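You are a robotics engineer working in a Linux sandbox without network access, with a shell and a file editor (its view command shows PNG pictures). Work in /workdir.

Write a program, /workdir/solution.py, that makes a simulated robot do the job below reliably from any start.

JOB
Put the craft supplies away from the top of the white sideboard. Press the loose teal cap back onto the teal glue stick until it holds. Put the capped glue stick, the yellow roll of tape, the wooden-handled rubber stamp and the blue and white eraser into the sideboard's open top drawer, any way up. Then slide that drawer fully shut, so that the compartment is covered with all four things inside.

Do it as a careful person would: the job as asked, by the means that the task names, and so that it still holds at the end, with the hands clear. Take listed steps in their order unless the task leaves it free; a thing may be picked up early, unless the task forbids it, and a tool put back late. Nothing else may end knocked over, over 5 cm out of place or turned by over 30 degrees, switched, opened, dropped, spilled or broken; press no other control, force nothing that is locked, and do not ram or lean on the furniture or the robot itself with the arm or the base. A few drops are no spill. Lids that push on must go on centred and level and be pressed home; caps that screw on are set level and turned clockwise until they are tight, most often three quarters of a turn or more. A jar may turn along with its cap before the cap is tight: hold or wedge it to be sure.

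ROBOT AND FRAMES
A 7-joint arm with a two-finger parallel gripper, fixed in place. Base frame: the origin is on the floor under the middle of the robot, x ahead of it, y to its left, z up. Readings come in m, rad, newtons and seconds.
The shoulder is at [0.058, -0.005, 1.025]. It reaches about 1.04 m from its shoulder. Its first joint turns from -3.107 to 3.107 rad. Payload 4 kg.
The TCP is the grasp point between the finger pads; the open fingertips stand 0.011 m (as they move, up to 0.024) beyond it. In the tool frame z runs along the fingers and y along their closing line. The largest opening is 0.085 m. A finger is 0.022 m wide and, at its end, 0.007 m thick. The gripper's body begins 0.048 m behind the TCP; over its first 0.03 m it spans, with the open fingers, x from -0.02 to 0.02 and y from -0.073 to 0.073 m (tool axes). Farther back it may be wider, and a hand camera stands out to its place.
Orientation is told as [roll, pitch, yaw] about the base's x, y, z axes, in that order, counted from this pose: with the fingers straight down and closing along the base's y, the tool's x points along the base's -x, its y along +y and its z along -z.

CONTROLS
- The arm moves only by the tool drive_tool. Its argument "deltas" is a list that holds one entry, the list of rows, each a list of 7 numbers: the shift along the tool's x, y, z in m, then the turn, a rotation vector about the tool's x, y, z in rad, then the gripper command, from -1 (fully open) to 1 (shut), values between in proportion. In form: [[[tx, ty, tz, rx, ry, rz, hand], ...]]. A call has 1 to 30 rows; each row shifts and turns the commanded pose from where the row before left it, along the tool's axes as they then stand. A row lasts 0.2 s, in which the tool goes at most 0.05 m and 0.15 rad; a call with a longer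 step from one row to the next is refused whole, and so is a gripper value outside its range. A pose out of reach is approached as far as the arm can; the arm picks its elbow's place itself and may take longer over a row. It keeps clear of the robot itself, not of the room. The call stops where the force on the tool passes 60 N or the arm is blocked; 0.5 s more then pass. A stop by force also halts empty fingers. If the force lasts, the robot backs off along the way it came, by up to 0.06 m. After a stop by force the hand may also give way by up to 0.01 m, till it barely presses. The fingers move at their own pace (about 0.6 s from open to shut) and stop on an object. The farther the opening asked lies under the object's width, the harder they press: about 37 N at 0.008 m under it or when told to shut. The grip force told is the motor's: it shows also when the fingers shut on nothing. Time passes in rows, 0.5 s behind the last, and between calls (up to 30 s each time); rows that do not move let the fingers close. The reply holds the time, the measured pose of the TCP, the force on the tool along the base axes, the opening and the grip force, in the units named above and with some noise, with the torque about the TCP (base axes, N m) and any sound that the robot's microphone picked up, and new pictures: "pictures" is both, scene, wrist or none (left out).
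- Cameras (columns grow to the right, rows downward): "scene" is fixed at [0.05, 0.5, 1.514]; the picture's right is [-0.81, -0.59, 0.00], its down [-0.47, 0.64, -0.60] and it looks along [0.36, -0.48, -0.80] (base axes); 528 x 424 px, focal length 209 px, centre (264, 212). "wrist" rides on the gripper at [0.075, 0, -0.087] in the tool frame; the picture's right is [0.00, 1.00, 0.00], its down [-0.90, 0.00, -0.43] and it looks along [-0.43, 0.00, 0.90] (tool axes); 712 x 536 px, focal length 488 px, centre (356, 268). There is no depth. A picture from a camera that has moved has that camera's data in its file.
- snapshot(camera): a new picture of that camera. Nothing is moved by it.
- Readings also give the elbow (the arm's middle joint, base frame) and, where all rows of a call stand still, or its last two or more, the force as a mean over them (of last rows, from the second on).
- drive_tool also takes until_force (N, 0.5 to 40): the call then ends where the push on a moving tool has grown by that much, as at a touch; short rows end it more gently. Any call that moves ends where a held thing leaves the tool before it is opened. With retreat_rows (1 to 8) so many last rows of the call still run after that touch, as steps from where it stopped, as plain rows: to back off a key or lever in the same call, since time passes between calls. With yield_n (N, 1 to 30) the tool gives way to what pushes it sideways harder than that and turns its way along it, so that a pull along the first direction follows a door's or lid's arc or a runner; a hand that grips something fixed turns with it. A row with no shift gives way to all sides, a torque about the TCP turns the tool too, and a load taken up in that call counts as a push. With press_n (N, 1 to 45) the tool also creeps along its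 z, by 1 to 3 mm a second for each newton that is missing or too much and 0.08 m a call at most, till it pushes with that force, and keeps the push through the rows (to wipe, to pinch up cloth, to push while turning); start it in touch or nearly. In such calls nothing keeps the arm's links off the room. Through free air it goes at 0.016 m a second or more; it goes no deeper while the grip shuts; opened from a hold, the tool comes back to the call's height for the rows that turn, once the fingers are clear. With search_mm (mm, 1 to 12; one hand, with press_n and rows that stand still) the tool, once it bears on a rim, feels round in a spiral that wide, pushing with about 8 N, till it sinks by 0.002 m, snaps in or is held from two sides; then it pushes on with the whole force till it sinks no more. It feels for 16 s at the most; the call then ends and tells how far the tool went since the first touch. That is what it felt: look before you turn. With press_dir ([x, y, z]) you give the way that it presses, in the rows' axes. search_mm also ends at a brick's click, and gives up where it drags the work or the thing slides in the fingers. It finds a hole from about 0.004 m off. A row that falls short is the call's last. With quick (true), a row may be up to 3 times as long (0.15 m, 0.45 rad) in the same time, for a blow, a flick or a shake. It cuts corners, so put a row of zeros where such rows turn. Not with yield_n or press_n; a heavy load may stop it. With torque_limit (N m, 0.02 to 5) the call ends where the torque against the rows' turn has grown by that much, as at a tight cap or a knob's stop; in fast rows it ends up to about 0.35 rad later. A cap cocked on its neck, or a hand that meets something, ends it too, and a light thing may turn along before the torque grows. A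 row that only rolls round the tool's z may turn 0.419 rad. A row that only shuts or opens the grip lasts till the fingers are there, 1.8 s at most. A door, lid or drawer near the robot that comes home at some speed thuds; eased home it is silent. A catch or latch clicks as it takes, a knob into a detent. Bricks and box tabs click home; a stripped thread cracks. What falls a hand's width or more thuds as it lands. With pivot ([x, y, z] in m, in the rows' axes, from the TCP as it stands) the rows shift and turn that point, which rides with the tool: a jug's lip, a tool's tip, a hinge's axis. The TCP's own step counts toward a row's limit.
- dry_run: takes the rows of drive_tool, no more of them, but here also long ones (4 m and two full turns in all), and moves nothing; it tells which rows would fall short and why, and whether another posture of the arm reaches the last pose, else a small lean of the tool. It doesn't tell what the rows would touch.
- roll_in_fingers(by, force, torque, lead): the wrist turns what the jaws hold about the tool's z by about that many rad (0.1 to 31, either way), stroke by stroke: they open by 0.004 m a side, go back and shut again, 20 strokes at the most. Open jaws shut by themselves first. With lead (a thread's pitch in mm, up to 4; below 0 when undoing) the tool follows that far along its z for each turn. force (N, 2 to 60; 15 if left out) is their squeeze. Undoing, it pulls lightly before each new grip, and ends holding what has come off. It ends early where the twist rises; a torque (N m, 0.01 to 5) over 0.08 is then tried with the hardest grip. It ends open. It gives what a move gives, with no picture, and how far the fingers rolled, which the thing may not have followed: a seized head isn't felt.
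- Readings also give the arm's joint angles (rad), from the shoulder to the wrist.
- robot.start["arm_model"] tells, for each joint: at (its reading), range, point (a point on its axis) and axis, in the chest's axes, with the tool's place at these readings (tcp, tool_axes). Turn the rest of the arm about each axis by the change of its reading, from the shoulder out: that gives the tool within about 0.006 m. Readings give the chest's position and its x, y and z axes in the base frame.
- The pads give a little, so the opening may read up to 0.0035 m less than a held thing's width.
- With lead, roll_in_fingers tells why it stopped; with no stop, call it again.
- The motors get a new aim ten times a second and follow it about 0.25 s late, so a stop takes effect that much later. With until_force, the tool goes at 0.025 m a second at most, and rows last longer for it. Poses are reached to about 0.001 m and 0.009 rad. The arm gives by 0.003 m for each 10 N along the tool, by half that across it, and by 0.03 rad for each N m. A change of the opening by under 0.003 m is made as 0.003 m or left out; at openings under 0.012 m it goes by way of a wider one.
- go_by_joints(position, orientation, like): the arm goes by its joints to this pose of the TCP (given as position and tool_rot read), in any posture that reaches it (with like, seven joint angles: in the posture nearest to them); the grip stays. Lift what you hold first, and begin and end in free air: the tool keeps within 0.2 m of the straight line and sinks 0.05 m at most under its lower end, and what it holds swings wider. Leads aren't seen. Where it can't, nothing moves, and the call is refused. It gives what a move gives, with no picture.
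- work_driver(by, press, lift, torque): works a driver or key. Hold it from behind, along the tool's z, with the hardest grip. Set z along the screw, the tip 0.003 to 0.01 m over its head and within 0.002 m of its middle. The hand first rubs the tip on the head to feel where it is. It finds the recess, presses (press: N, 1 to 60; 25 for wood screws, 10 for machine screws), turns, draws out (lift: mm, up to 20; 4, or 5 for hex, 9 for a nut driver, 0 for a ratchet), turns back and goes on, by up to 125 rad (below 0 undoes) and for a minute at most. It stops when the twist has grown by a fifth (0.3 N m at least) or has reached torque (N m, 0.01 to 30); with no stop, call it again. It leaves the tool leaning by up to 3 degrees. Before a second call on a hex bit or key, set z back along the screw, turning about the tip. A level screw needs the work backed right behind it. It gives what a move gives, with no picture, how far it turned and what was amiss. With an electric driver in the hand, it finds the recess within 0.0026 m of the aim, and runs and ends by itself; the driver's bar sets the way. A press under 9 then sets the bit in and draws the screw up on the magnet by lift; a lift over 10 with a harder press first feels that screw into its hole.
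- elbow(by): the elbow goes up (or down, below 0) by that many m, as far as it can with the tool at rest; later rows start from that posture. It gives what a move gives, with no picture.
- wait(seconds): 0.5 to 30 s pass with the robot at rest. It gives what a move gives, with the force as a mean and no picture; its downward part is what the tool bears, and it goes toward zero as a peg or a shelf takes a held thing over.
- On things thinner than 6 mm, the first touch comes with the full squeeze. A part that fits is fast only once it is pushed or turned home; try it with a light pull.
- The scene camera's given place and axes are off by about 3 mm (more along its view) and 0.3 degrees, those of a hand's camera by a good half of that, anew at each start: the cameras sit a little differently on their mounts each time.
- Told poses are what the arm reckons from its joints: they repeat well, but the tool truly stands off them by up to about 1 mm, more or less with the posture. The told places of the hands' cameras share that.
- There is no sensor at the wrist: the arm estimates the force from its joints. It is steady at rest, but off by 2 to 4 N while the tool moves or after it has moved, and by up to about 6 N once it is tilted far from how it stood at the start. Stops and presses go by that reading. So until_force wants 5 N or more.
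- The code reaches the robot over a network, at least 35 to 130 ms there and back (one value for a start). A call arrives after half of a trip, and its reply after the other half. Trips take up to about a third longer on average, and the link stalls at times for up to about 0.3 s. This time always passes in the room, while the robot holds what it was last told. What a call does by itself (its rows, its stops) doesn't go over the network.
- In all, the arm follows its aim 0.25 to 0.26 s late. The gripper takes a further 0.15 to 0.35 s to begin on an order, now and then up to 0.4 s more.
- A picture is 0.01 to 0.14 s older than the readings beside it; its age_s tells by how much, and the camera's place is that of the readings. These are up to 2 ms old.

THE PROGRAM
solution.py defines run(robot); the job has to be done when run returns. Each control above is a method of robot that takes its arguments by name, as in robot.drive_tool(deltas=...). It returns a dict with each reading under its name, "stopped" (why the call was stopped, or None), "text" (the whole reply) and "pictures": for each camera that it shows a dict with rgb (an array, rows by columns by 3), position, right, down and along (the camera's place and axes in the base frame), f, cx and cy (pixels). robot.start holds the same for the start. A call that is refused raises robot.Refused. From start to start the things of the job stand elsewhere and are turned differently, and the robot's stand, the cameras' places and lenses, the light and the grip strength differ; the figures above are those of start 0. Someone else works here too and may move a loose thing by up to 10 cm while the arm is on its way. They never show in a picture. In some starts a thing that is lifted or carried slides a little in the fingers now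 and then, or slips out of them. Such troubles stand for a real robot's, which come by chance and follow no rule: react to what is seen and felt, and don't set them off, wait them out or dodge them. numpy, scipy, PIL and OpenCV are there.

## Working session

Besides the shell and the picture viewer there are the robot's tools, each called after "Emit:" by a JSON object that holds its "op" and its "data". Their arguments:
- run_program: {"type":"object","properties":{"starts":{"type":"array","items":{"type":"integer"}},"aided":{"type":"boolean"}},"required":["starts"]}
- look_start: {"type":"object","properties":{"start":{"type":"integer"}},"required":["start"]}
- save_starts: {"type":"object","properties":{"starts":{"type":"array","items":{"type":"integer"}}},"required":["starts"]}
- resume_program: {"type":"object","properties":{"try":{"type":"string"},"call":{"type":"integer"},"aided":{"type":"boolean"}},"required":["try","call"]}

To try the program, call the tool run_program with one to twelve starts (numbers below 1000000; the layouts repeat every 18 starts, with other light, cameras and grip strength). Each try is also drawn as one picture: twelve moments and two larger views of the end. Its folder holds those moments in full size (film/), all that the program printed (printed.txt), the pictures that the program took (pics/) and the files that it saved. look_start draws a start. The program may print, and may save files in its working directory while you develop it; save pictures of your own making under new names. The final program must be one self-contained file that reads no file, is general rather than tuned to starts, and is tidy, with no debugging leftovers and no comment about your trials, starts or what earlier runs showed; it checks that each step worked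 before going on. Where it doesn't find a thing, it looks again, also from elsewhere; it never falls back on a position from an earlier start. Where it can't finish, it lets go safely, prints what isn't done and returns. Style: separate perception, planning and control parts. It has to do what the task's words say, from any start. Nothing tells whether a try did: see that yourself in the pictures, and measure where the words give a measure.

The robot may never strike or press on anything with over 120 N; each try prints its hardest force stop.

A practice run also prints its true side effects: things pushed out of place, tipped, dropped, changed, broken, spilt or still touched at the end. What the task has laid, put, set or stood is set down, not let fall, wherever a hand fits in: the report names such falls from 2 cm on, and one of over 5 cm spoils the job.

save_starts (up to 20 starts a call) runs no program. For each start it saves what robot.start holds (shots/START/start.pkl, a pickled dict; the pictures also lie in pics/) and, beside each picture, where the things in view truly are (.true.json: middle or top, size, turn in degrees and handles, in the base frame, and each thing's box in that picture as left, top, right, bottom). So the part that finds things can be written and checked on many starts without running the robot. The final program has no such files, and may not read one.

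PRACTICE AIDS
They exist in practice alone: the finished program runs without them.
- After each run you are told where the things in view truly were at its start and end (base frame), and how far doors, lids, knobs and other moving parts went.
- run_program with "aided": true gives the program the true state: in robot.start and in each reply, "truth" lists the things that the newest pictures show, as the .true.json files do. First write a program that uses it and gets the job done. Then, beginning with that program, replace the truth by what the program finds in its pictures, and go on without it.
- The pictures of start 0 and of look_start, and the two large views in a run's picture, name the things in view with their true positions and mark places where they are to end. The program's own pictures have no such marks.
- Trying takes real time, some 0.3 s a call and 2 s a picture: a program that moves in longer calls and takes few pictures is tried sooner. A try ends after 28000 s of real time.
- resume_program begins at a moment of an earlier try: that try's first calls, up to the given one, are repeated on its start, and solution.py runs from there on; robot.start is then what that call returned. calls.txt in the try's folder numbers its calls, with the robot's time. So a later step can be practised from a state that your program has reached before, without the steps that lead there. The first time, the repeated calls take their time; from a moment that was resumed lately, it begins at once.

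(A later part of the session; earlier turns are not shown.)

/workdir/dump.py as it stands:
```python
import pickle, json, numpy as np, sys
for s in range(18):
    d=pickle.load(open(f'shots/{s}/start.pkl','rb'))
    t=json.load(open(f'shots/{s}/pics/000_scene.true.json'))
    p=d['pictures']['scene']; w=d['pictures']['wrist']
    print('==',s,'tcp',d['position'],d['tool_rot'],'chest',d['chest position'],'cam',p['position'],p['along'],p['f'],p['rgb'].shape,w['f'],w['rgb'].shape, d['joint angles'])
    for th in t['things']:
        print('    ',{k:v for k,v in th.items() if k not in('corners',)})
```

View /workdir/v/scene0.png

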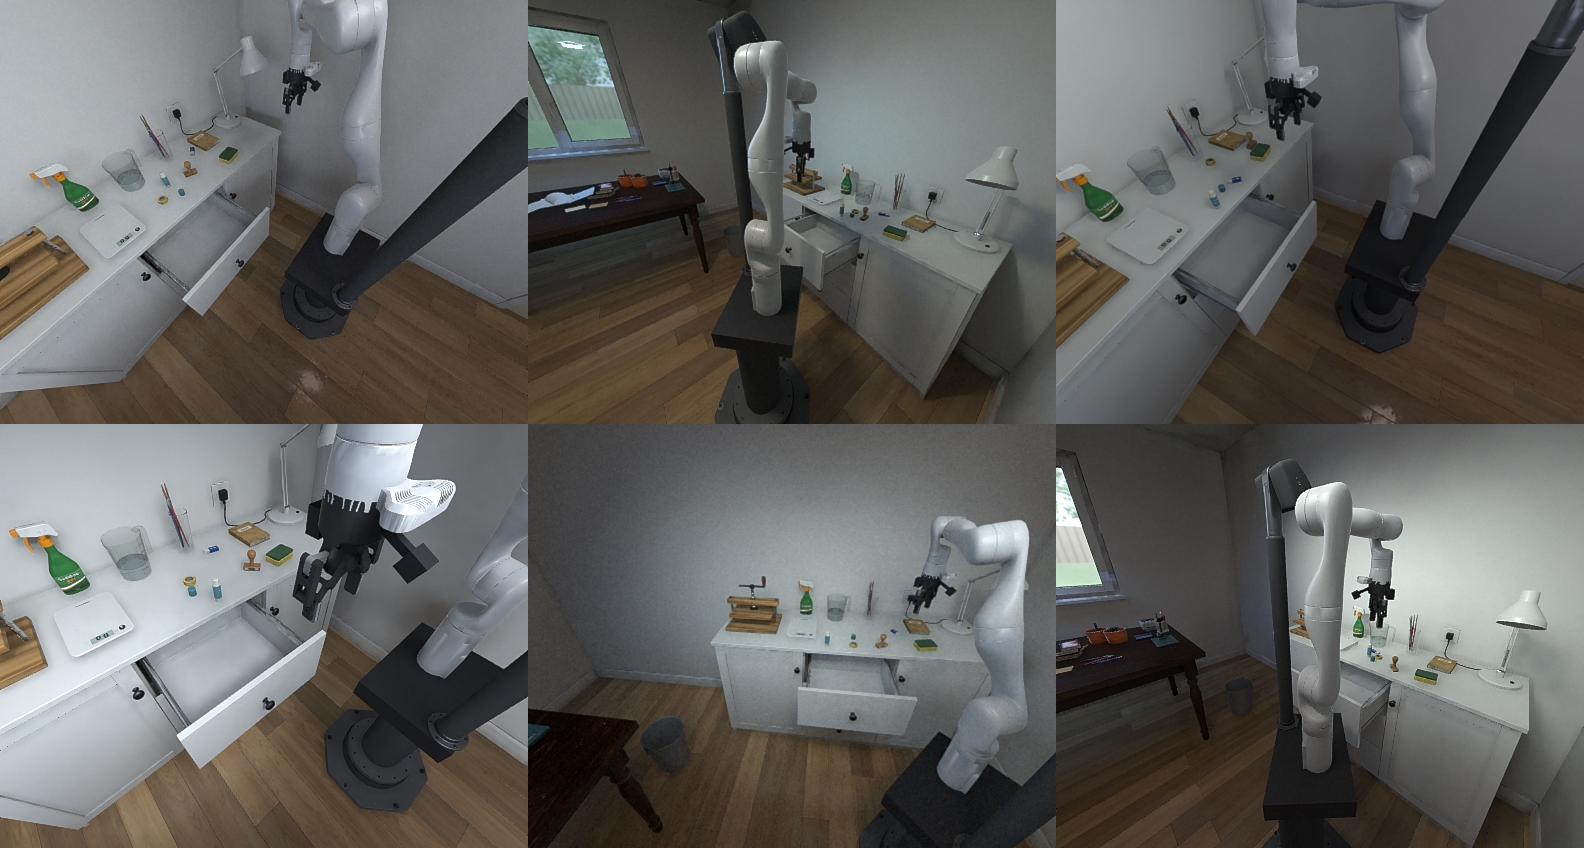

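View /workdir/v/scene1.png

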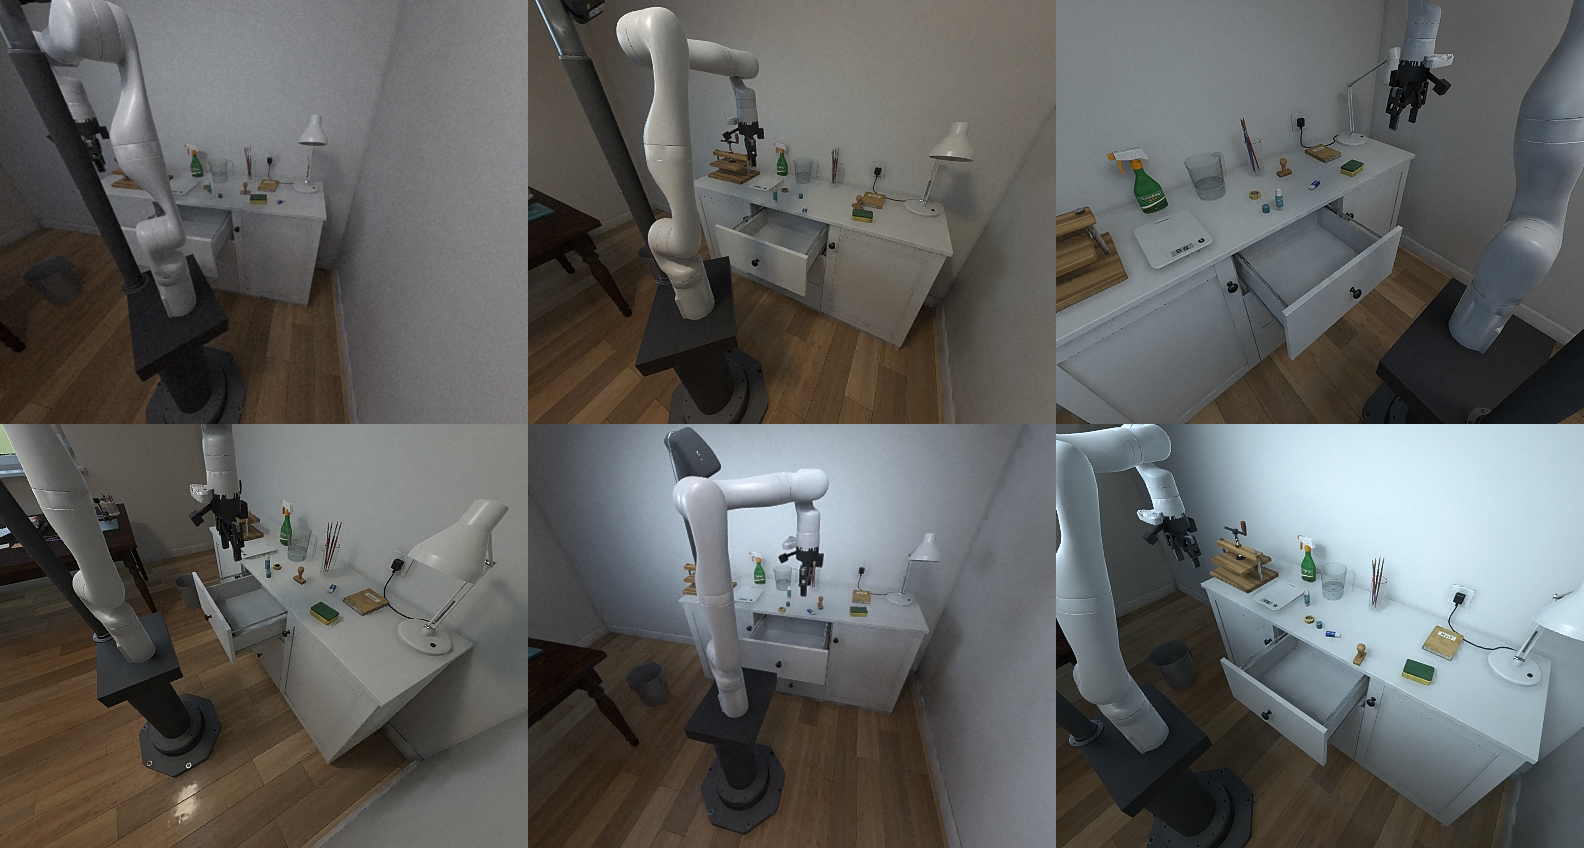

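View /workdir/v/scene2.png

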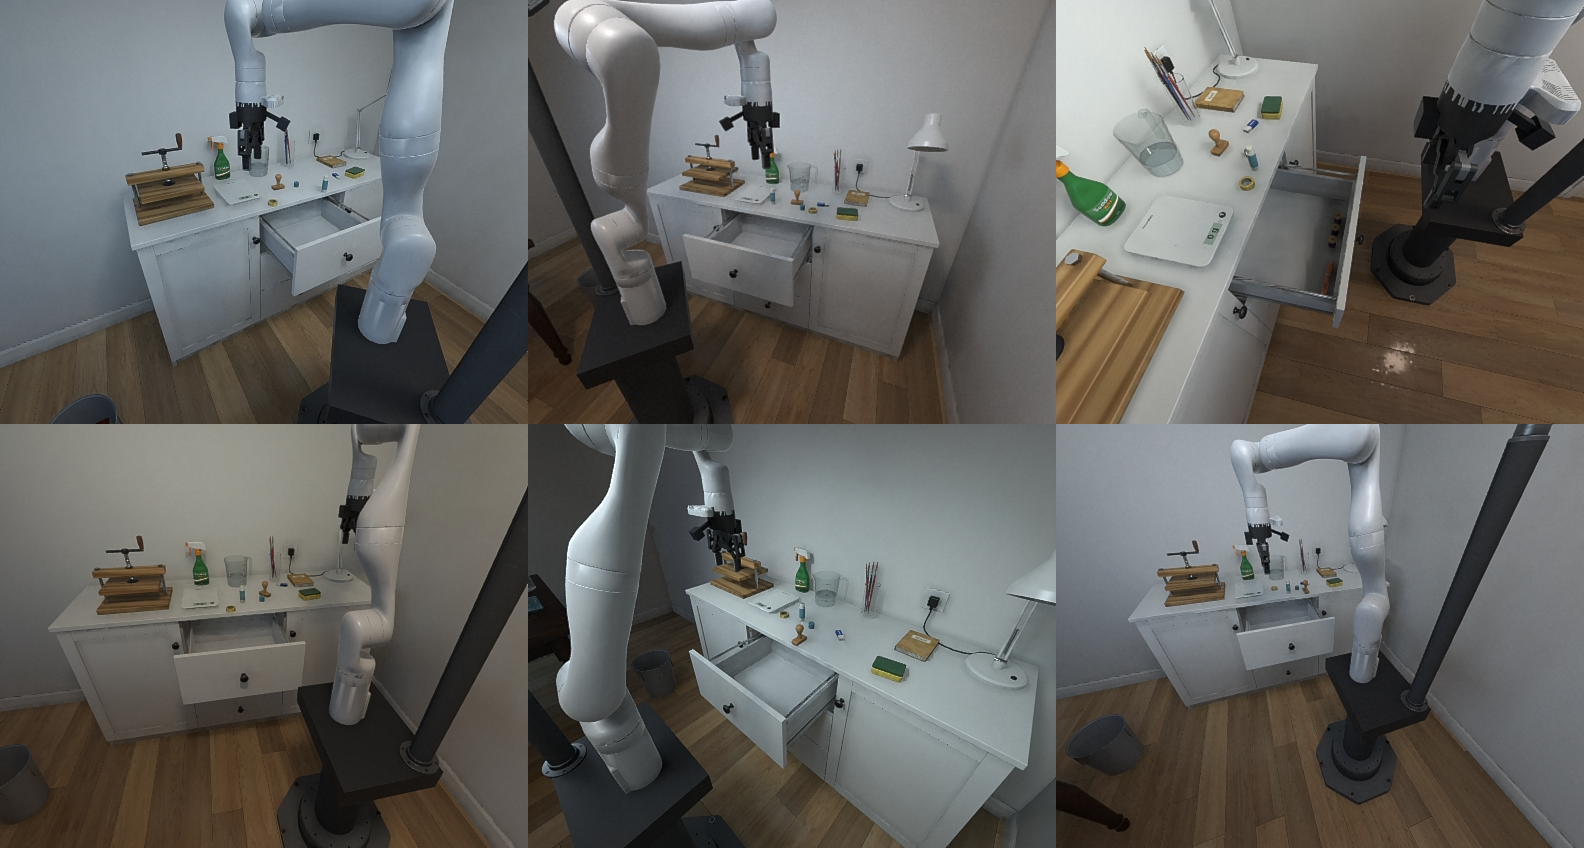

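```bash
cd /workdir; cat > dump2.py <<'E'
import pickle, json, numpy as np, sys
np.set_printoptions(precision=3,suppress=True)
for s in range(18):
    d=pickle.load(open(f'shots/{s}/start.pkl','rb'))
    T={}
    for c in ('scene','wrist'):
        for th in json.load(open(f'shots/{s}/pics/000_{c}.true.json'))['things']: T[th['name']]=th
    dr=T['top sideboard drawer']; ax=-np.array(dr['axis'][:2]); ax/=np.linalg.norm(ax); lv=np.array([-ax[1],ax[0]])
    o=np.array(dr['handles'][0][:2])
    f=lambda p: np.array([(np.array(p[:2])-o)@ax,(np.array(p[:2])-o)@lv])
    ang=np.degrees(np.arctan2(ax[1],ax[0]))
    out=f'{s:2d} ang {ang:4.0f} sh {f([0.058,-0.005])} '
    for n in ('glue stick','glue stick cap','washi tape roll','rubber stamp','eraser'):
        if n in T:
            c=T[n]['centre']; out+=f"| {n[-4:]} {f(c)} r{np.hypot(c[0]-.058,c[1]):.2f} "
    print(out)
E
python3 dump2.py; python3 -c "
import pickle, numpy as np
from PIL import Image
ims=[pickle.load(open(f'shots/{s}/start.pkl','rb'))['pictures']['wrist']['rgb'] for s in range(18)]
c=Image.new('RGB',(356*5,268*4))
for k,i in enumerate(ims): c.paste(Image.fromarray(i).resize((356,268)),((k%5)*356,(k//5)*268))
c.save(f'v/wrist.png')
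"
```

```text
 0 ang   -0 sh [-0.288 -0.275] | tick [ 0.477 -0.058] r0.79 | roll [0.421 0.014] r0.76 | tamp [ 0.452 -0.176] r0.75 | aser [ 0.575 -0.299] r0.86 
 1 ang   45 sh [-0.309 -0.315] | tick [ 0.345 -0.072] r0.69 | roll [ 0.448 -0.093] r0.78 | tamp [ 0.416 -0.179] r0.73 | aser [ 0.549 -0.222] r0.86 
 2 ang   -0 sh [-0.288 -0.275] | tick [ 0.34  -0.033] r0.67 |  cap [ 0.384 -0.113] r0.69 | roll [ 0.551 -0.229] r0.84 | tamp [ 0.464 -0.421] r0.77 | aser [ 0.376 -0.178] r0.67 
 3 ang   -0 sh [-0.238 -0.425] | tick [ 0.334 -0.069] r0.67 | roll [ 0.474 -0.044] r0.81 | tamp [ 0.398 -0.259] r0.66 | aser [ 0.597 -0.21 ] r0.86 
 4 ang  -45 sh [-0.252 -0.283] | tick [0.346 0.125] r0.72 |  cap [ 0.426 -0.02 ] r0.73 | roll [ 0.354 -0.014] r0.66 | tamp [ 0.367 -0.159] r0.63 | aser [ 0.515 -0.267] r0.77 
 5 ang   45 sh [-0.259 -0.264] | tick [ 0.415 -0.049] r0.70 | roll [ 0.438 -0.1  ] r0.71 | tamp [ 0.375 -0.223] r0.63 
 6 ang   45 sh [-0.259 -0.264] | tick [ 0.421 -0.069] r0.70 | tamp [ 0.464 -0.281] r0.72 | aser [ 0.397 -0.501] r0.69 
 7 ang   45 sh [-0.308 -0.014] | tick [0.339 0.089] r0.65 | roll [0.48  0.107] r0.79 | tamp [ 0.474 -0.339] r0.85 | aser [ 0.316 -0.104] r0.63 
 8 ang   -0 sh [-0.288 -0.075] | tick [0.362 0.02 ] r0.66 | roll [0.492 0.044] r0.79 | tamp [ 0.557 -0.14 ] r0.85 | aser [ 0.396 -0.17 ] r0.69 
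 9 ang   -0 sh [-0.288 -0.175] | tick [0.36  0.032] r0.68 |  cap [ 0.338 -0.02 ] r0.64 | roll [0.418 0.03 ] r0.73 | tamp [ 0.446 -0.127] r0.74 | aser [ 0.532 -0.257] r0.82 
10 ang   90 sh [-0.351  0.072] | tick [0.484 0.059] r0.83 | roll [0.318 0.063] r0.66 | tamp [ 0.41  -0.154] r0.79 | aser [ 0.333 -0.113] r0.70 
11 ang   -0 sh [-0.288  0.175] | tick [0.476 0.186] r0.76 | roll [0.391 0.106] r0.68 | tamp [ 0.324 -0.184] r0.71 | aser [ 0.375 -0.031] r0.70 
12 ang  -45 sh [-0.302  0.217] | tick [ 0.303 -0.102] r0.69 | roll [0.315 0.175] r0.62 | tamp [0.44  0.072] r0.76 | aser [ 0.409 -0.277] r0.87 
13 ang   45 sh [-0.309  0.086] | tick [ 0.395 -0.006] r0.71 | roll [ 0.378 -0.221] r0.75 | tamp [ 0.433 -0.122] r0.77 | aser [ 0.46 -0.25] r0.84 
14 ang   -0 sh [-0.288 -0.275] | tick [ 0.349 -0.1  ] r0.66 | roll [ 0.348 -0.033] r0.68 | tamp [ 0.484 -0.154] r0.78 | aser [ 0.428 -0.279] r0.72 
15 ang  -90 sh [-0.291 -0.262] | tick [ 0.387 -0.049] r0.72 | roll [0.312 0.014] r0.67 | tamp [ 0.445 -0.169] r0.75 | aser [ 0.554 -0.285] r0.85 
16 ang   -0 sh [-0.288 -0.075] | tick [0.461 0.049] r0.76 |  cap [ 0.44 -0.02] r0.73 | roll [0.438 0.132] r0.75 | tamp [ 0.326 -0.051] r0.61 | aser [ 0.462 -0.146] r0.75 
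17 ang  -90 sh [-0.341 -0.212] | tick [ 0.35  -0.067] r0.71 | roll [0.429 0.009] r0.81 | tamp [ 0.333 -0.171] r0.68 
```

View /workdir/v/wrist.png

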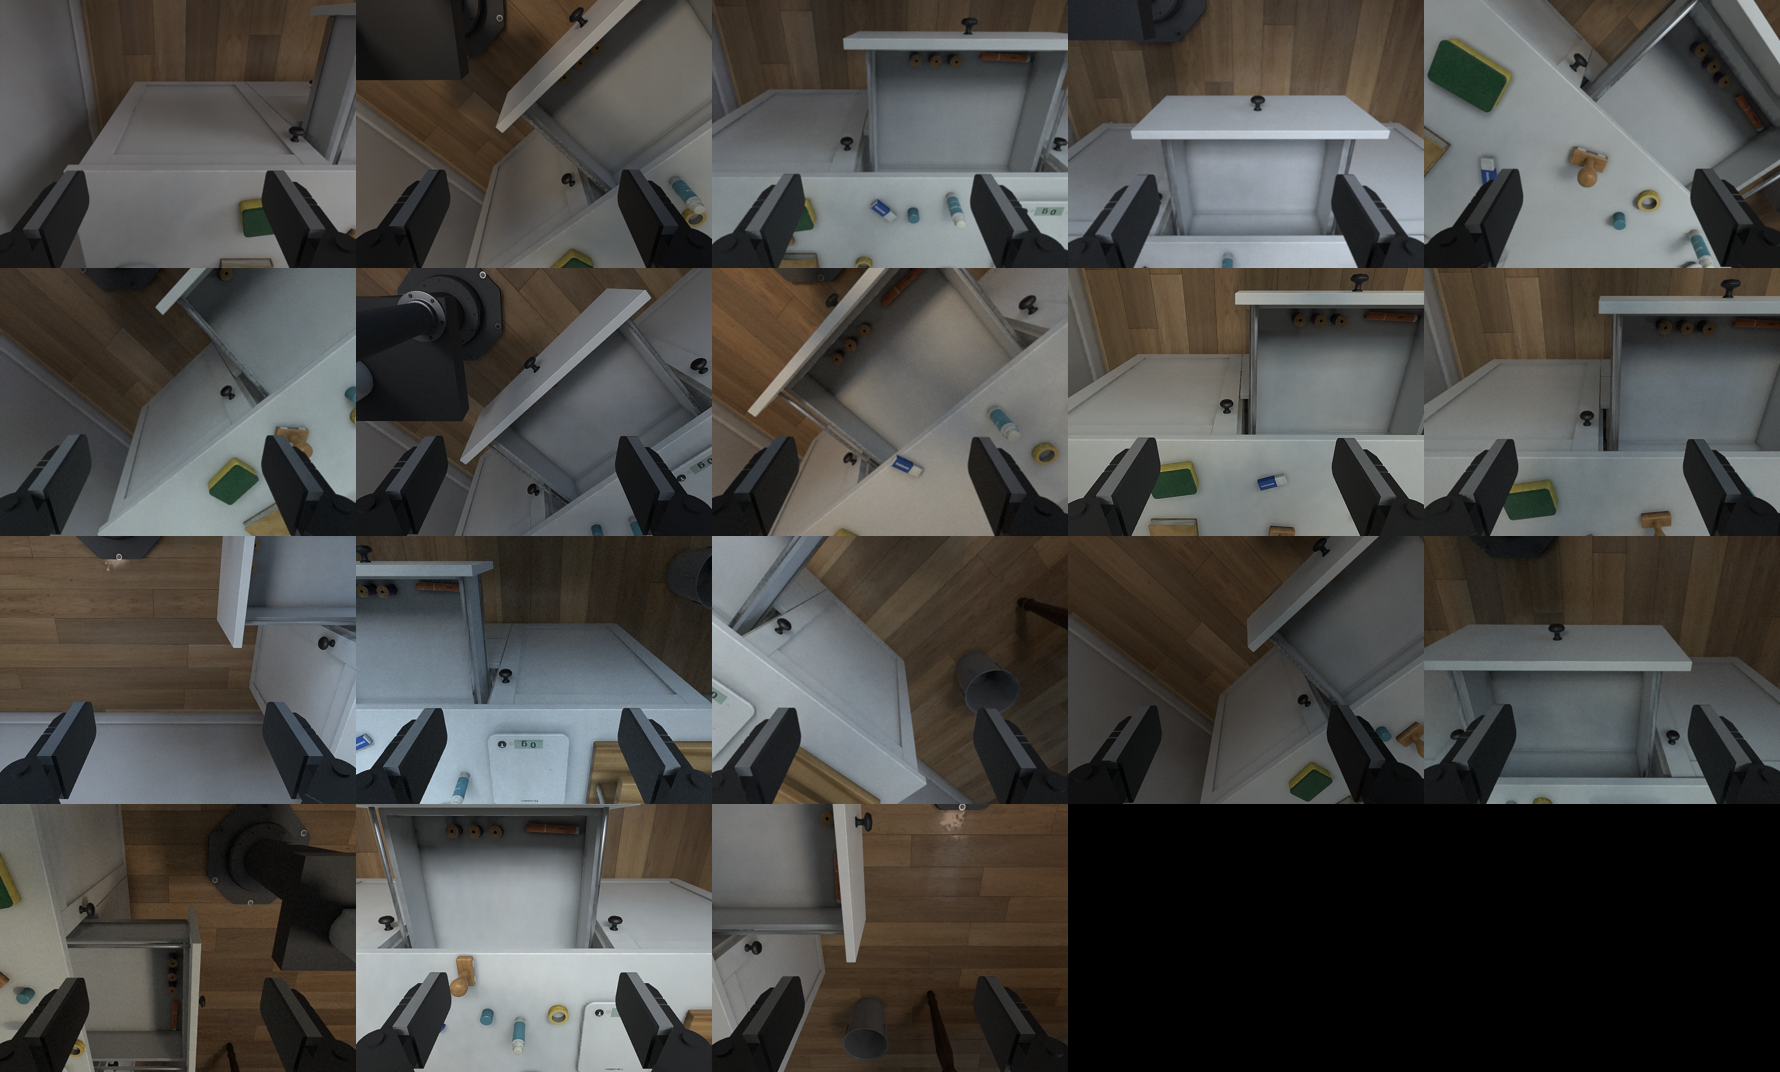

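```bash
cd /workdir; cat > solution.py <<'E'
import os, sys, pickle, time
import numpy as np
from scipy.spatial.transform import Rotation as Rot
R0=np.diag([-1.,1,-1])
def rot_of(r): return Rot.from_euler('xyz',r['tool_rot']).as_matrix()@R0
def tool(az,tilt,spin):
    return Rot.from_euler('z',az).as_matrix()@Rot.from_euler('y',-tilt).as_matrix()@Rot.from_euler('z',spin).as_matrix()@R0
class A:
    def __init__(s,robot): s.robot=robot; s.r=robot.start; s.hand=-1; s.log=[]
    def go(s,p,R,pictures='none',step=0.04,**kw):
        p0=np.array(s.r['position']);Ra=rot_of(s.r)
        rv=Rot.from_matrix(Ra.T@R).as_rotvec()
        n=int(max(1,np.ceil(np.linalg.norm(p-p0)/step),np.ceil(np.linalg.norm(rv)/0.13)))
        rows=[]
        for i in range(n):
            Ri=Ra@Rot.from_rotvec(rv*i/n).as_matrix()
            rows.append([*(Ri.T@(p-p0)/n),*(rv/n),s.hand])
        rows=[[float(x) for x in r] for r in rows]
        s.r=s.robot.drive_tool(deltas=[rows],pictures=pictures,**kw)
        print('go',np.round(p,4),'->',s.r['position'],'roterr',np.round(Rot.from_matrix(rot_of(s.r).T@R).magnitude(),4),s.r['stopped'],s.r['joint angles'],s.r['time'])
        if pictures!='none': s.log.append(s.r)
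        return s.r
def run(robot):
    print(os.getcwd(), os.path.exists('/workdir/dump.py'), sys.version, os.cpu_count())
    a=A(robot)
    print(robot.start['truth'])
    print(robot.dry_run(deltas=[[[0,0,0,0,0,0.1,-1],[-0.5,0,0,0,0,0,-1]]]))
    p=np.array(robot.start['position'])
    a.go(p+[0,0,0.08],tool(0,0,-1.5))
    r=a.go(p+[0,0,0.08],tool(0,0,-3.0),'both')
    print(r['text'])
    a.go(np.array([0.55,0.1,1.2]),tool(0,0.45,np.pi),'both')
    a.go(np.array([0.72,0.1,1.1]),tool(0,0.45,np.pi),'both')
    a.go(np.array([0.45,0.27,1.1]),tool(0,0.45,np.pi),'both')
    T={t['name']:t for t in a.log[-2]['truth']}
    print(T)
    for n,h in (('glue stick',0.92),('glue stick cap',0.90),('eraser',0.88)):
        if n not in T: continue
        c=np.array(T[n]['centre']); az=np.arctan2(c[1],c[0]-0.06)
        a.go(np.array([c[0],c[1],0.98]),tool(az,0.45,np.pi),'wrist')
        a.go(np.array([c[0],c[1],h]),tool(az,0.45,np.pi),'both')
        a.go(np.array([c[0],c[1],0.98]),tool(az,0.45,np.pi))
    pickle.dump(a.log,open('log.pkl','wb'))
E
```

```text
(no output)
```

Emit:
{"op": "run_program", "data": {"starts": [2], "aided": true}}

```text
start 2: the program ran to its end; ended at 24 s after 15 calls; force stops 0; side effects: none; picture: runs/003_start2/film.png
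truly, at the start (base frame, m): glue stick middle [0.686, 0.237, 0.842], turned -101.0 degrees; washi tape roll middle [0.897, 0.041, 0.807], turned -6.0 degrees; top sideboard drawer inside top [0.58, 0.27, 0.576], turned -90.0 degrees; rubber stamp middle [0.81, -0.151, 0.839], turned 100.0 degrees; eraser middle [0.722, 0.092, 0.806], turned 46.0 degrees; top sideboard drawer middle [0.518, 0.27, 0.628], slid to 0.28 (shut 0.0, open 0.348); glue stick cap middle [0.73, 0.157, 0.812], turned 0.0 degrees
truly, at the end (base frame, m): glue stick middle [0.686, 0.237, 0.842], turned -101.0 degrees; washi tape roll middle [0.897, 0.041, 0.807], turned -6.0 degrees; top sideboard drawer inside top [0.58, 0.27, 0.576], turned -90.0 degrees; rubber stamp middle [0.81, -0.151, 0.839], turned 100.0 degrees; eraser middle [0.722, 0.092, 0.806], turned 46.0 degrees; top sideboard drawer middle [0.518, 0.27, 0.628], slid to 0.28 (shut 0.0, open 0.348); glue stick cap middle [0.73, 0.157, 0.812], turned 0.0 degrees; art brush middle [0.972, 0.05, 0.924], turned 94.0 degrees; sponge middle [0.728, -0.11, 0.816]; art brush middle [0.983, 0.057, 0.926], turned 98.0 degrees; art brush middle [1.0, 0.052, 0.926], turned 50.0 degrees; tall glass middle [0.986, 0.035, 0.875], turned 0.0 degrees; measuring jug middle [0.968, 0.237, 0.872], turned -60.0 degrees; Advent journal cover middle [0.938, -0.131, 0.819], turned to -0.0 degrees (shut 0.0, open 175.0); Advent journal middle [0.938, -0.129, 0.81], turned -90.0 degrees; kitchen scale middle [0.798, 0.447, 0.809], turned -90.0 degrees
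truly, parts that move: top sideboard drawer slides from 0 (shut) to 348 (open) mm: 280 at the start, 280 to 280 on the way, 280 at the end; Advent journal cover turns from 0 (shut) to 175 (open) degrees: -0 at the start, -0 to -0 on the way, -0 at the end; kitchen scale tare button slides from 0 (shut) to 2 (open) mm: -0 at the start, -0 to -0 on the way, -0 at the end; water mister trigger turns from 0 (shut) to 20 (open) degrees: -0 at the start, -0 to -0 on the way, -0 at the end
dles': [[0.346, 0.27, 0.66]], 'moves': 'slides', 'axis': [-1.0, 0.0, 0.0], 'now': 0.28, 'shut_open': [0.0, 0.348]}, 'glue stick cap': {'name': 'glue stick cap', 'centre': [0.73, 0.157, 0.812], 'size': [0.026, 0.026, 0.024], 'yaw': 0.0, 'tilt': 0, 'foot_top_z': [0.8, 0.824]}, 'art brush': {'name': 'art brush', 'centre': [1.0, 0.052, 0.926], 'size': [0.225, 0.009, 0.01], 'yaw': 50.0, 'tilt': 87, 'foot_top_z': [0.814, 1.039]}, 'sponge': {'name': 'sponge', 'centre': [0.728, -0.11, 0.816], 'corners': [[0.75, -0.061, 0.803], [0.691, -0.071, 0.803], [0.706, -0.159, 0.817], [0.765, -0.149, 0.803]], 'top_z': 0.832}, 'tall glass': {'name': 'tall glass', 'centre': [0.986, 0.035, 0.875], 'size': [0.064, 0.062, 0.15], 'yaw': 0.0, 'tilt': 0, 'foot_top_z': [0.8, 0.95]}, 'measuring jug': {'name': 'measuring jug', 'centre': [0.968, 0.237, 0.872], 'size': [0.173, 0.12, 0.145], 'yaw': -60.0, 'tilt': 0, 'foot_top_z': [0.8, 0.945], 'handles': [[1.009, 0.168, 0.88]]}, 'Advent journal cover': {'name': 'Advent journal cover', 'centre': [0.938, -0.131, 0.819], 'handles': [[0.938, -0.184, 0.819]], 'moves': 'turns', 'axis': [-1.0, 0.0, 0.0], 'pivot': [0.938, -0.076, 0.819], 'now': -0.0, 'shut_open': [0.0, 175.0]}, 'Advent journal': {'name': 'Advent journal', 'centre': [0.938, -0.129, 0.81], 'size': [0.111, 0.15, 0.02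], 'yaw': -90.0, 'tilt': 0, 'foot_top_z': [0.8, 0.82]}}
go [0.686 0.237 0.98 ] -> [0.6858, 0.2363, 0.9776] roterr 0.0075 None [0.019, 0.702, -0.639, 1.304, 0.585, 0.85, -0.393] 14.2
go [0.686 0.237 0.92 ] -> [0.6859, 0.2379, 0.9186] roterr 0.0045 None [0.045, 0.752, -0.571, 1.401, 0.637, 0.693, -0.457] 15.9
go [0.686 0.237 0.98 ] -> [0.6858, 0.2368, 0.98] roterr 0.0047 None [0.017, 0.7, -0.649, 1.306, 0.604, 0.85, -0.403] 16.9
go [0.73  0.157 0.98 ] -> [0.7305, 0.1571, 0.9809] roterr 0.0052 None [-0.082, 0.735, -0.614, 1.223, 0.565, 0.874, -0.354] 18.0
go [0.73  0.157 0.9  ] -> [0.7301, 0.1564, 0.8987] roterr 0.0004 None [-0.061, 0.808, -0.543, 1.353, 0.644, 0.677, -0.447] 19.3
go [0.73  0.157 0.98 ] -> [0.7296, 0.1571, 0.9816] roterr 0.003 None [-0.077, 0.73, -0.604, 1.229, 0.559, 0.871, -0.353] 20.7
go [0.722 0.092 0.98 ] -> [0.722, 0.0931, 0.9798] roterr 0.0051 None [-0.19, 0.686, -0.609, 1.316, 0.564, 0.829, -0.379] 21.6
go [0.722 0.092 0.88 ] -> [0.7213, 0.0916, 0.88] roterr 0.007 None [-0.136, 0.782, -0.485, 1.454, 0.646, 0.592, -0.482] 22.9
go [0.722 0.092 0.98 ] -> [0.7223, 0.0907, 0.98] roterr 0.0101 None [-0.19, 0.689, -0.607, 1.304, 0.557, 0.845, -0.379] 24.1
```

```bash
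cd /workdir; ls -R runs/003_start2 | head -60; head -c 5000 runs/003_start2/printed.txt; cat runs/003_start2/calls.txt | cut -c1-200
```

```text
runs/003_start2:
calls.txt
film
film.png
log.pkl
pics
printed.txt
solution.py

runs/003_start2/film:
00_0s.png
01_6s.png
02_6s.png
03_7s.png
04_10s.png
05_12s.png
06_12s.png
07_16s.png
08_19s.png
09_23s.png
10_23s.png
11_24s.png

runs/003_start2/pics:
000_scene.json
000_scene.png
000_wrist.json
000_wrist.png
003_scene.json
003_scene.png
003_wrist.json
003_wrist.png
004_scene.json
004_scene.png
004_wrist.json
004_wrist.png
005_scene.json
005_scene.png
005_wrist.json
005_wrist.png
006_scene.json
006_scene.png
006_wrist.json
006_wrist.png
007_wrist.json
007_wrist.png
008_scene.json
008_scene.png
008_wrist.json
008_wrist.png
010_wrist.json
010_wrist.png
011_scene.json
011_scene.png
011_wrist.json
011_wrist.png
013_wrist.json
013_wrist.png
014_scene.json
014_scene.png
/workdir/runs/003_start2 True 3.13.15 (main, Aug  5 2026, 12:25:43) [GCC 15.3.0] 2
[{'name': 'glue stick', 'centre': [0.686, 0.237, 0.842], 'size': [0.025, 0.025, 0.084], 'yaw': -101.0, 'tilt': 0, 'foot_top_z': [0.8, 0.883]}, {'name': 'washi tape roll', 'centre': [0.897, 0.041, 0.807], 'size': [0.042, 0.04, 0.015], 'yaw': -6.0, 'tilt': 0, 'foot_top_z': [0.8, 0.815]}, {'name': 'top sideboard drawer inside', 'top': [0.58, 0.27, 0.576], 'size': [0.404, 0.359], 'yaw': -90.0}, {'name': 'rubber stamp', 'centre': [0.81, -0.151, 0.839], 'size': [0.062, 0.032, 0.078], 'yaw': 100.0, 'tilt': 0, 'foot_top_z': [0.8, 0.878], 'handles': [[0.81, -0.151, 0.861]]}, {'name': 'eraser', 'centre': [0.722, 0.092, 0.806], 'size': [0.062, 0.022, 0.012], 'yaw': 46.0, 'tilt': 0, 'foot_top_z': [0.8, 0.812]}, {'name': 'top sideboard drawer', 'centre': [0.518, 0.27, 0.628], 'handles': [[0.346, 0.27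, 0.66]], 'moves': 'slides', 'axis': [-1.0, 0.0, 0.0], 'now': 0.28, 'shut_open': [0.0, 0.348]}, {'name': 'glue stick cap', 'centre': [0.73, 0.157, 0.812], 'size': [0.026, 0.026, 0.024], 'yaw': 0.0, 'tilt': 0, 'foot_top_z': [0.8, 0.824]}]
{'stopped': None, 'text': 'would fall short: row 2 (row 2: joint 6 at its end (1 is at the shoulder); short by 0.258 m and 0.0 rad; no clear posture reaches the last pose from here)', 'would fall short': 'row 2 (row 2: joint 6 at its end (1 is at the shoulder); short by 0.258 m and 0.0 rad; no clear posture reaches the last pose from here)', 'truth': [{'name': 'glue stick', 'centre': [0.686, 0.237, 0.842], 'size': [0.025, 0.025, 0.084], 'yaw': -101.0, 'tilt': 0, 'foot_top_z': [0.8, 0.883]}, {'name': 'washi tape roll', 'centre': [0.897, 0.041, 0.807], 'size': [0.042, 0.04, 0.015], 'yaw': -6.0, 'tilt': 0, 'foot_top_z': [0.8, 0.815]}, {'name': 'top sideboard drawer inside', 'top': [0.58, 0.27, 0.576], 'size': [0.404, 0.359], 'yaw': -90.0}, {'name': 'rubber stamp', 'centre': [0.81, -0.151, 0.839], 'size': [0.062, 0.032, 0.078], 'yaw': 100.0, 'tilt': 0, 'foot_top_z': [0.8, 0.878], 'handles': [[0.81, -0.151, 0.861]]}, {'name': 'eraser', 'centre': [0.722, 0.092, 0.806], 'size': [0.062, 0.022, 0.012], 'yaw': 46.0, 'tilt': 0, 'foot_top_z': [0.8, 0.812]}, {'name': 'top sideboard drawer', 'centre': [0.518, 0.27, 0.628], 'handles': [[0.346, 0.27, 0.66]], 'moves': 'slides', 'axis': [-1.0, 0.0, 0.0], 'now': 0.28, 'shut_open': [0.0, 0.348]}, {'name': 'glue stick cap', 'centre': [0.73, 0.157, 0.812], 'size': [0.026, 0.026, 0.024], 'yaw': 0.0, 'tilt': 0, 'foot_top_z': [0.8, 0.824]}], 'pictures': {}}
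go [0.4153 0.1021 1.2094] -> [0.4154, 0.1029, 1.2107] roterr 0.0041 None [-0.37, 0.253, -0.93, 1.136, 0.213, 1.845, 1.157] 3.0
go [0.4153 0.1021 1.2094] -> [0.4151, 0.1012, 1.2086] roterr 0.0078 None [-0.187, 0.204, -0.621, 1.147, 0.12, 1.833, -0.258] 6.0
time: 6.0
position: [0.4151, 0.1012, 1.2086]
tool_rot: [0.0, -0.005, -3.006]
wrist_force: [-0.1, -0.5, -0.8]
torque: [-0.15, 0.04, 0.06]
grip_width: 0.0851
grasp_force: 0.1
joint angles: [-0.187, 0.204, -0.621, 1.147, 0.12, 1.833, -0.258]
elbow: [0.1388, -0.022, 1.4379]
joints allow a turn about the tool's z of: [2.793, -3.84]
chest position: [0.0, 0.0, 1.0248]
chest axes: [[1.0, 0.0, 0.0], [0.0, 1.0, 0.0], [0.0, 0.0, 1.0]]
go [0.55 0.1  1.2 ] -> [0.5497, 0.1009, 1.2012] roterr 0.0082 None [-0.223, 0.182, -0.627, 1.295, 0.274, 1.283, -0.387] 7.4
go [0.72 0.1  1.1 ] -> [0.7203, 0.0985, 1.1007] roterr 0.0044 None [-0.065, 0.6, -0.515, 1.023, 0.454, 1.161, -0.405] 9.7
go [0.45 0.27 1.1 ] -> [0.4501, 0.2709, 1.1011] roterr 0.0073 None [0.326, 0.194, -0.595, 1.604, 0.511, 1.126, -1.063] 12.1
{'glue stick': {'name': 'glue stick', 'centre': [0.686, 0.237, 0.842], 'size': [0.025, 0.025, 0.084], 'yaw': -101.0, 'tilt': 0, 'foot_top_z': [0.8, 0.883]}, 'washi tape roll': {'name': 'washi tape roll', 'centre': [0.897, 0.041, 0.807], 'size': [0.042, 0.04, 0.015], 'yaw': -6.0, 'tilt': 0, 'foot_top_z': [0.8, 0.815]}, 'top sideboard drawer inside': {'name': 'top sideboard drawer inside', 'top': [0.58, 0.27, 0.576], 'size': [0.404, 0.359], 'yaw': -90.0}, 'rubber stamp': {'name': 'rubber stamp', 'centre': [0.81, -0.151, 0.839], 'size': [0.062, 0.032, 0.078], 'yaw': 100.0, 'tilt': 0, 'foot_top_z': [0.8, 0.878], 'handles': [[0.81, -0.151, 0.861]]}, 'eraser': {'name': 'eraser', 'centre': [0.722, 0.092, 0.806], 'size': [0.062, 0.022, 0.012], 'yaw':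 46.0, 'tilt': 0, 'foot_top_z': [0.8, 0.812]}, 'top sideboard drawer': {'name': 'top sideboard drawer', 'centre': [0.518, 0.27, 0.628], 'handles': [[0.346, 0.27, 0.66]], 'moves': 'slides', 'axis': [-1.0, 0.0, 0.0], 'now': 0.28, 'shut_open': [0.0, 0.348]}, 'glue stick cap': {'name': 'glue stick cap', 'centre': [0.73, 0.157, 0.812], 'size': [0.026, 0.026, 0.024], 'yaw': 0.0, 'tilt': 0, 'foot_top_z': [0.8, 0.824]}, 'art brush': {'name': 'art brush', 'centre': [1.0, 0.052, 0.926], 'size': [0.225, 0.009, 0.01], 'yaw': 50.0, 'tilt': 87, 'foot_top_z': [0.814, 1.039]}, 'sponge': {'name': 'sponge', 'centre': [0.728, -0.11, 0.816], 'corners': [[0.75, -0.061, 0.803], [0.61 0.1 s dry_run
2 3.0 s drive_tool
3 6.0 s drive_tool
4 7.4 s drive_tool
5 9.7 s drive_tool
6 12.1 s drive_tool
7 14.2 s drive_tool
8 15.9 s drive_tool
9 16.9 s drive_tool
10 18.0 s drive_tool
11 19.3 s drive_tool
12 20.7 s drive_tool
13 21.6 s drive_tool
14 22.9 s drive_tool
15 24.1 s drive_tool
```

View /workdir/runs/003_start2/film.png

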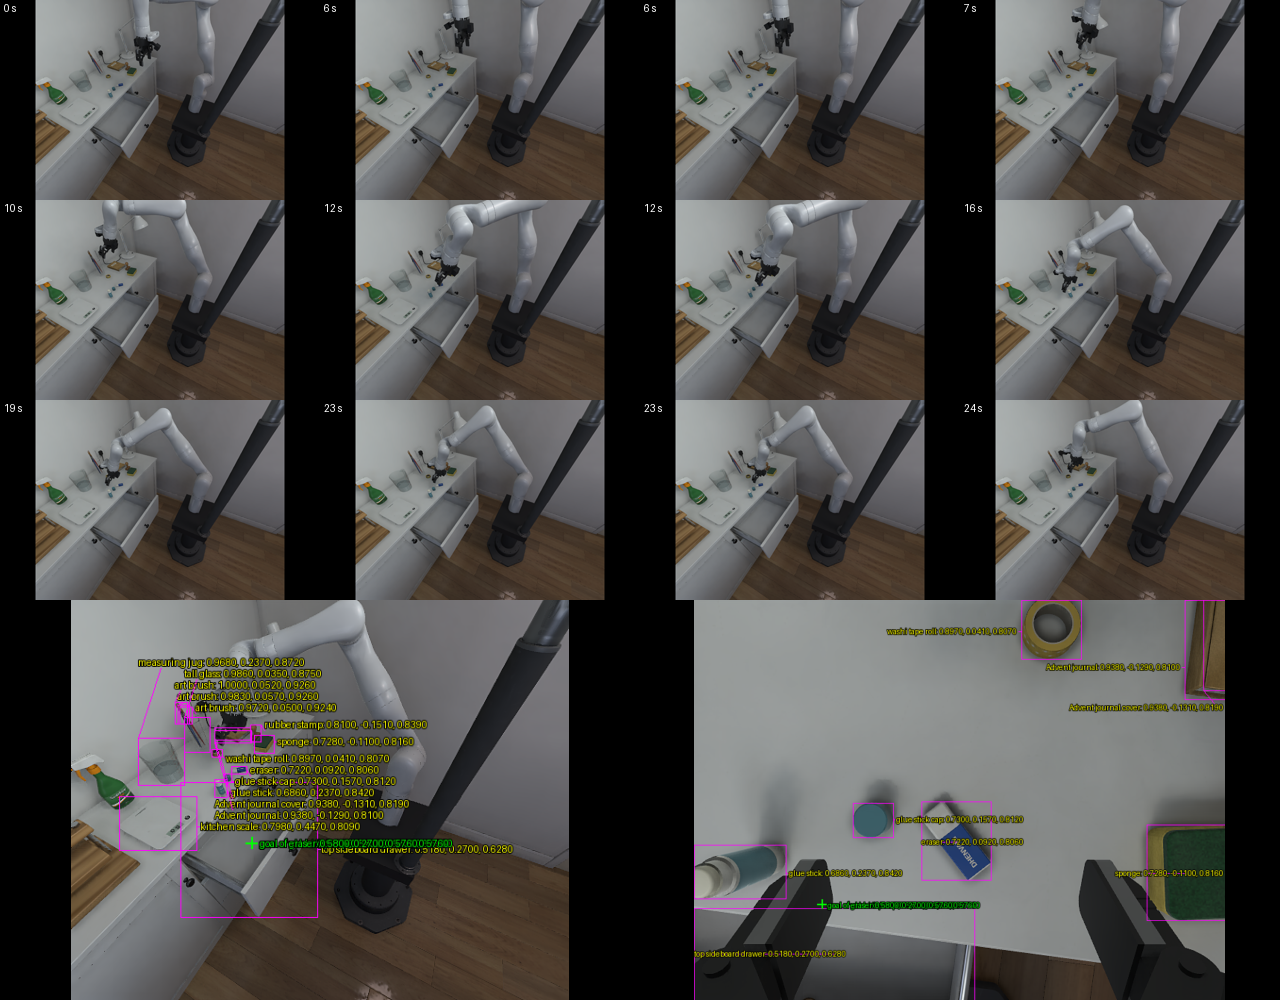

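```bash
cd /workdir; cat > sheet.py <<'E'
import sys
from PIL import Image, ImageDraw
def sheet(files,out,cols=2,scale=1.0):
    ims=[Image.open(f).convert('RGB') for f in files]
    ims=[i.resize((int(i.width*scale),int(i.height*scale)),Image.LANCZOS) for i in ims]
    W=max(i.width for i in ims);H=max(i.height for i in ims)
    c=Image.new('RGB',(W*cols,H*((len(ims)+cols-1)//cols)))
    for k,i in enumerate(ims):
        ImageDraw.Draw(i).text((3,3),'/'.join(files[k].split('/')[-3:]),fill=(255,255,0))
        c.paste(i,((k%cols)*W,(k//cols)*H))
    c.save(out)
if __name__=='__main__': sheet(sys.argv[4:],sys.argv[1],int(sys.argv[2]),float(sys.argv[3]))
E
P=runs/003_start2/pics; python3 sheet.py v/a.png 2 1 $P/004_wrist.png $P/005_wrist.png $P/006_wrist.png $P/008_wrist.png $P/011_wrist.png $P/014_wrist.png
```

```text
(no output)
```

View /workdir/v/a.png

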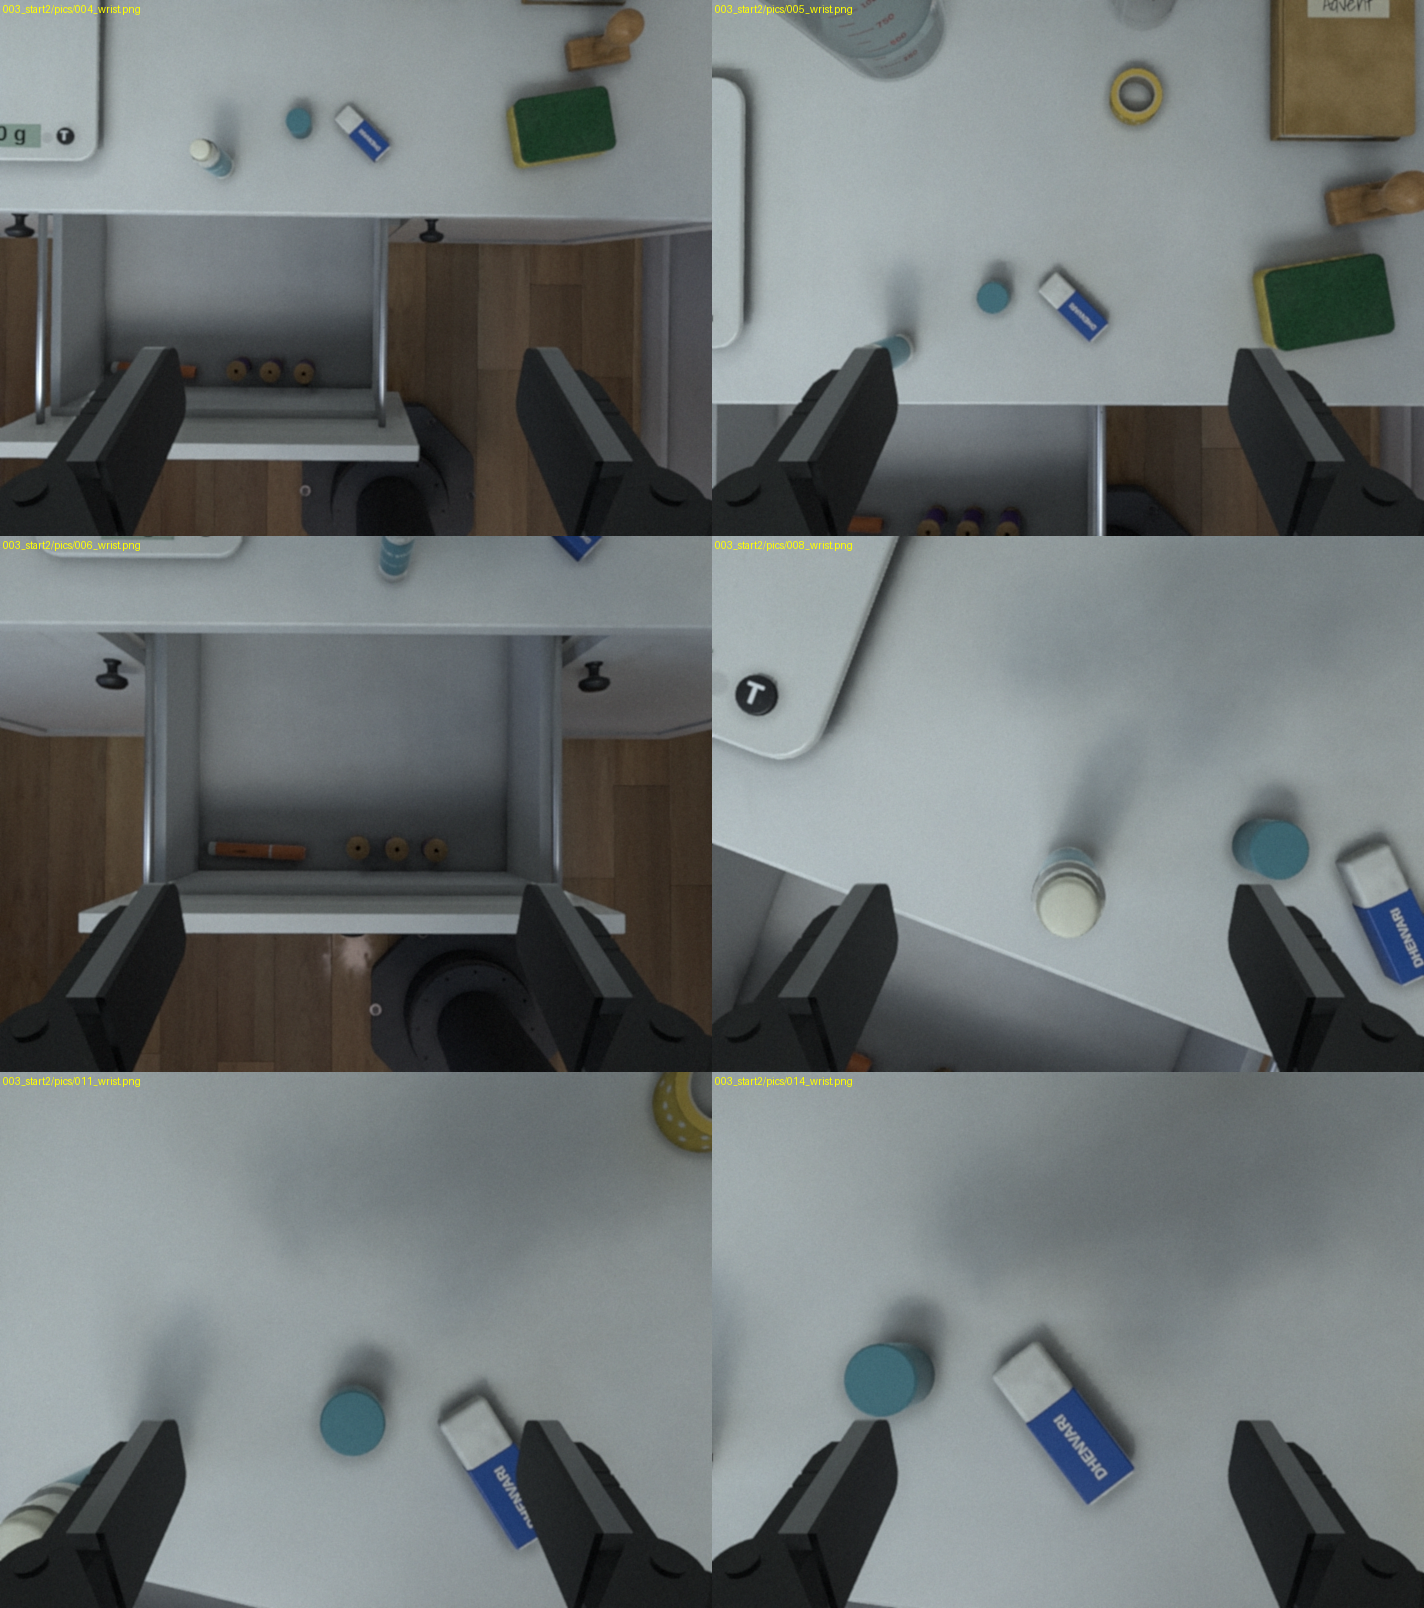

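```bash
cd /workdir; python3 - <<'E'
s=open('solution.py').read()
head=s[:s.index('def run(robot):')]
open('explib.py','w').write(head)
open('solution.py','w').write('''import sys; sys.path.insert(0,'/workdir')
from explib import *
def run(robot):
    a=A(robot)
    p=np.array(robot.start['position'])
    a.go(p+[0,0,0.08],tool(0,0,-1.5))
    a.go(p+[0,0,0.08],tool(0,0,-3.0))
    a.go(np.array([0.55,0.2,1.0]),tool(0.3,1.2,np.pi))
    a.go(np.array([0.62,0.215,0.86]),tool(0.3,1.3,np.pi),'both')
    a.go(np.array([0.62,0.215,0.83]),tool(0.3,1.5,np.pi),'both')
    a.go(np.array([0.62,0.215,0.90]),tool(0.3,1.3,np.pi))
    a.go(np.array([0.66,0.14,0.90]),tool(0.2,1.3,np.pi))
    a.go(np.array([0.66,0.14,0.85]),tool(0.2,1.3,np.pi),'both')
    a.go(np.array([0.66,0.14,0.95]),tool(0.2,1.3,np.pi))
    a.go(np.array([0.72,-0.13,0.95]),tool(-0.2,1.2,np.pi),'wrist')
    a.go(np.array([0.74,-0.135,0.88]),tool(-0.2,1.3,np.pi),'both')
    a.go(np.array([0.74,-0.135,0.97]),tool(-0.2,1.0,np.pi))
    a.go(np.array([0.81,-0.15,0.95]),tool(-0.2,0.6,np.pi),'both')
    a.go(np.array([0.80,0.04,0.95]),tool(0,0.8,np.pi))
    a.go(np.array([0.86,0.04,0.87]),tool(0,0.9,np.pi),'both')
    a.go(np.array([0.6,0.2,1.1]),tool(0,0.9,np.pi),'both')
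    a.go(np.array([0.30,0.40,1.25]),tool(0.9,0.5,np.pi),'both')
    a.go(np.array([0.30,0.40,1.25]),tool(0.9,0.5,np.pi*1.4),'both')
    a.go(np.array([0.30,0.40,1.25]),tool(0.9,0.5,np.pi*0.6),'both')
    pickle.dump(a.log,open('log.pkl','wb'))
''')
E
```

```text
(no output)
```

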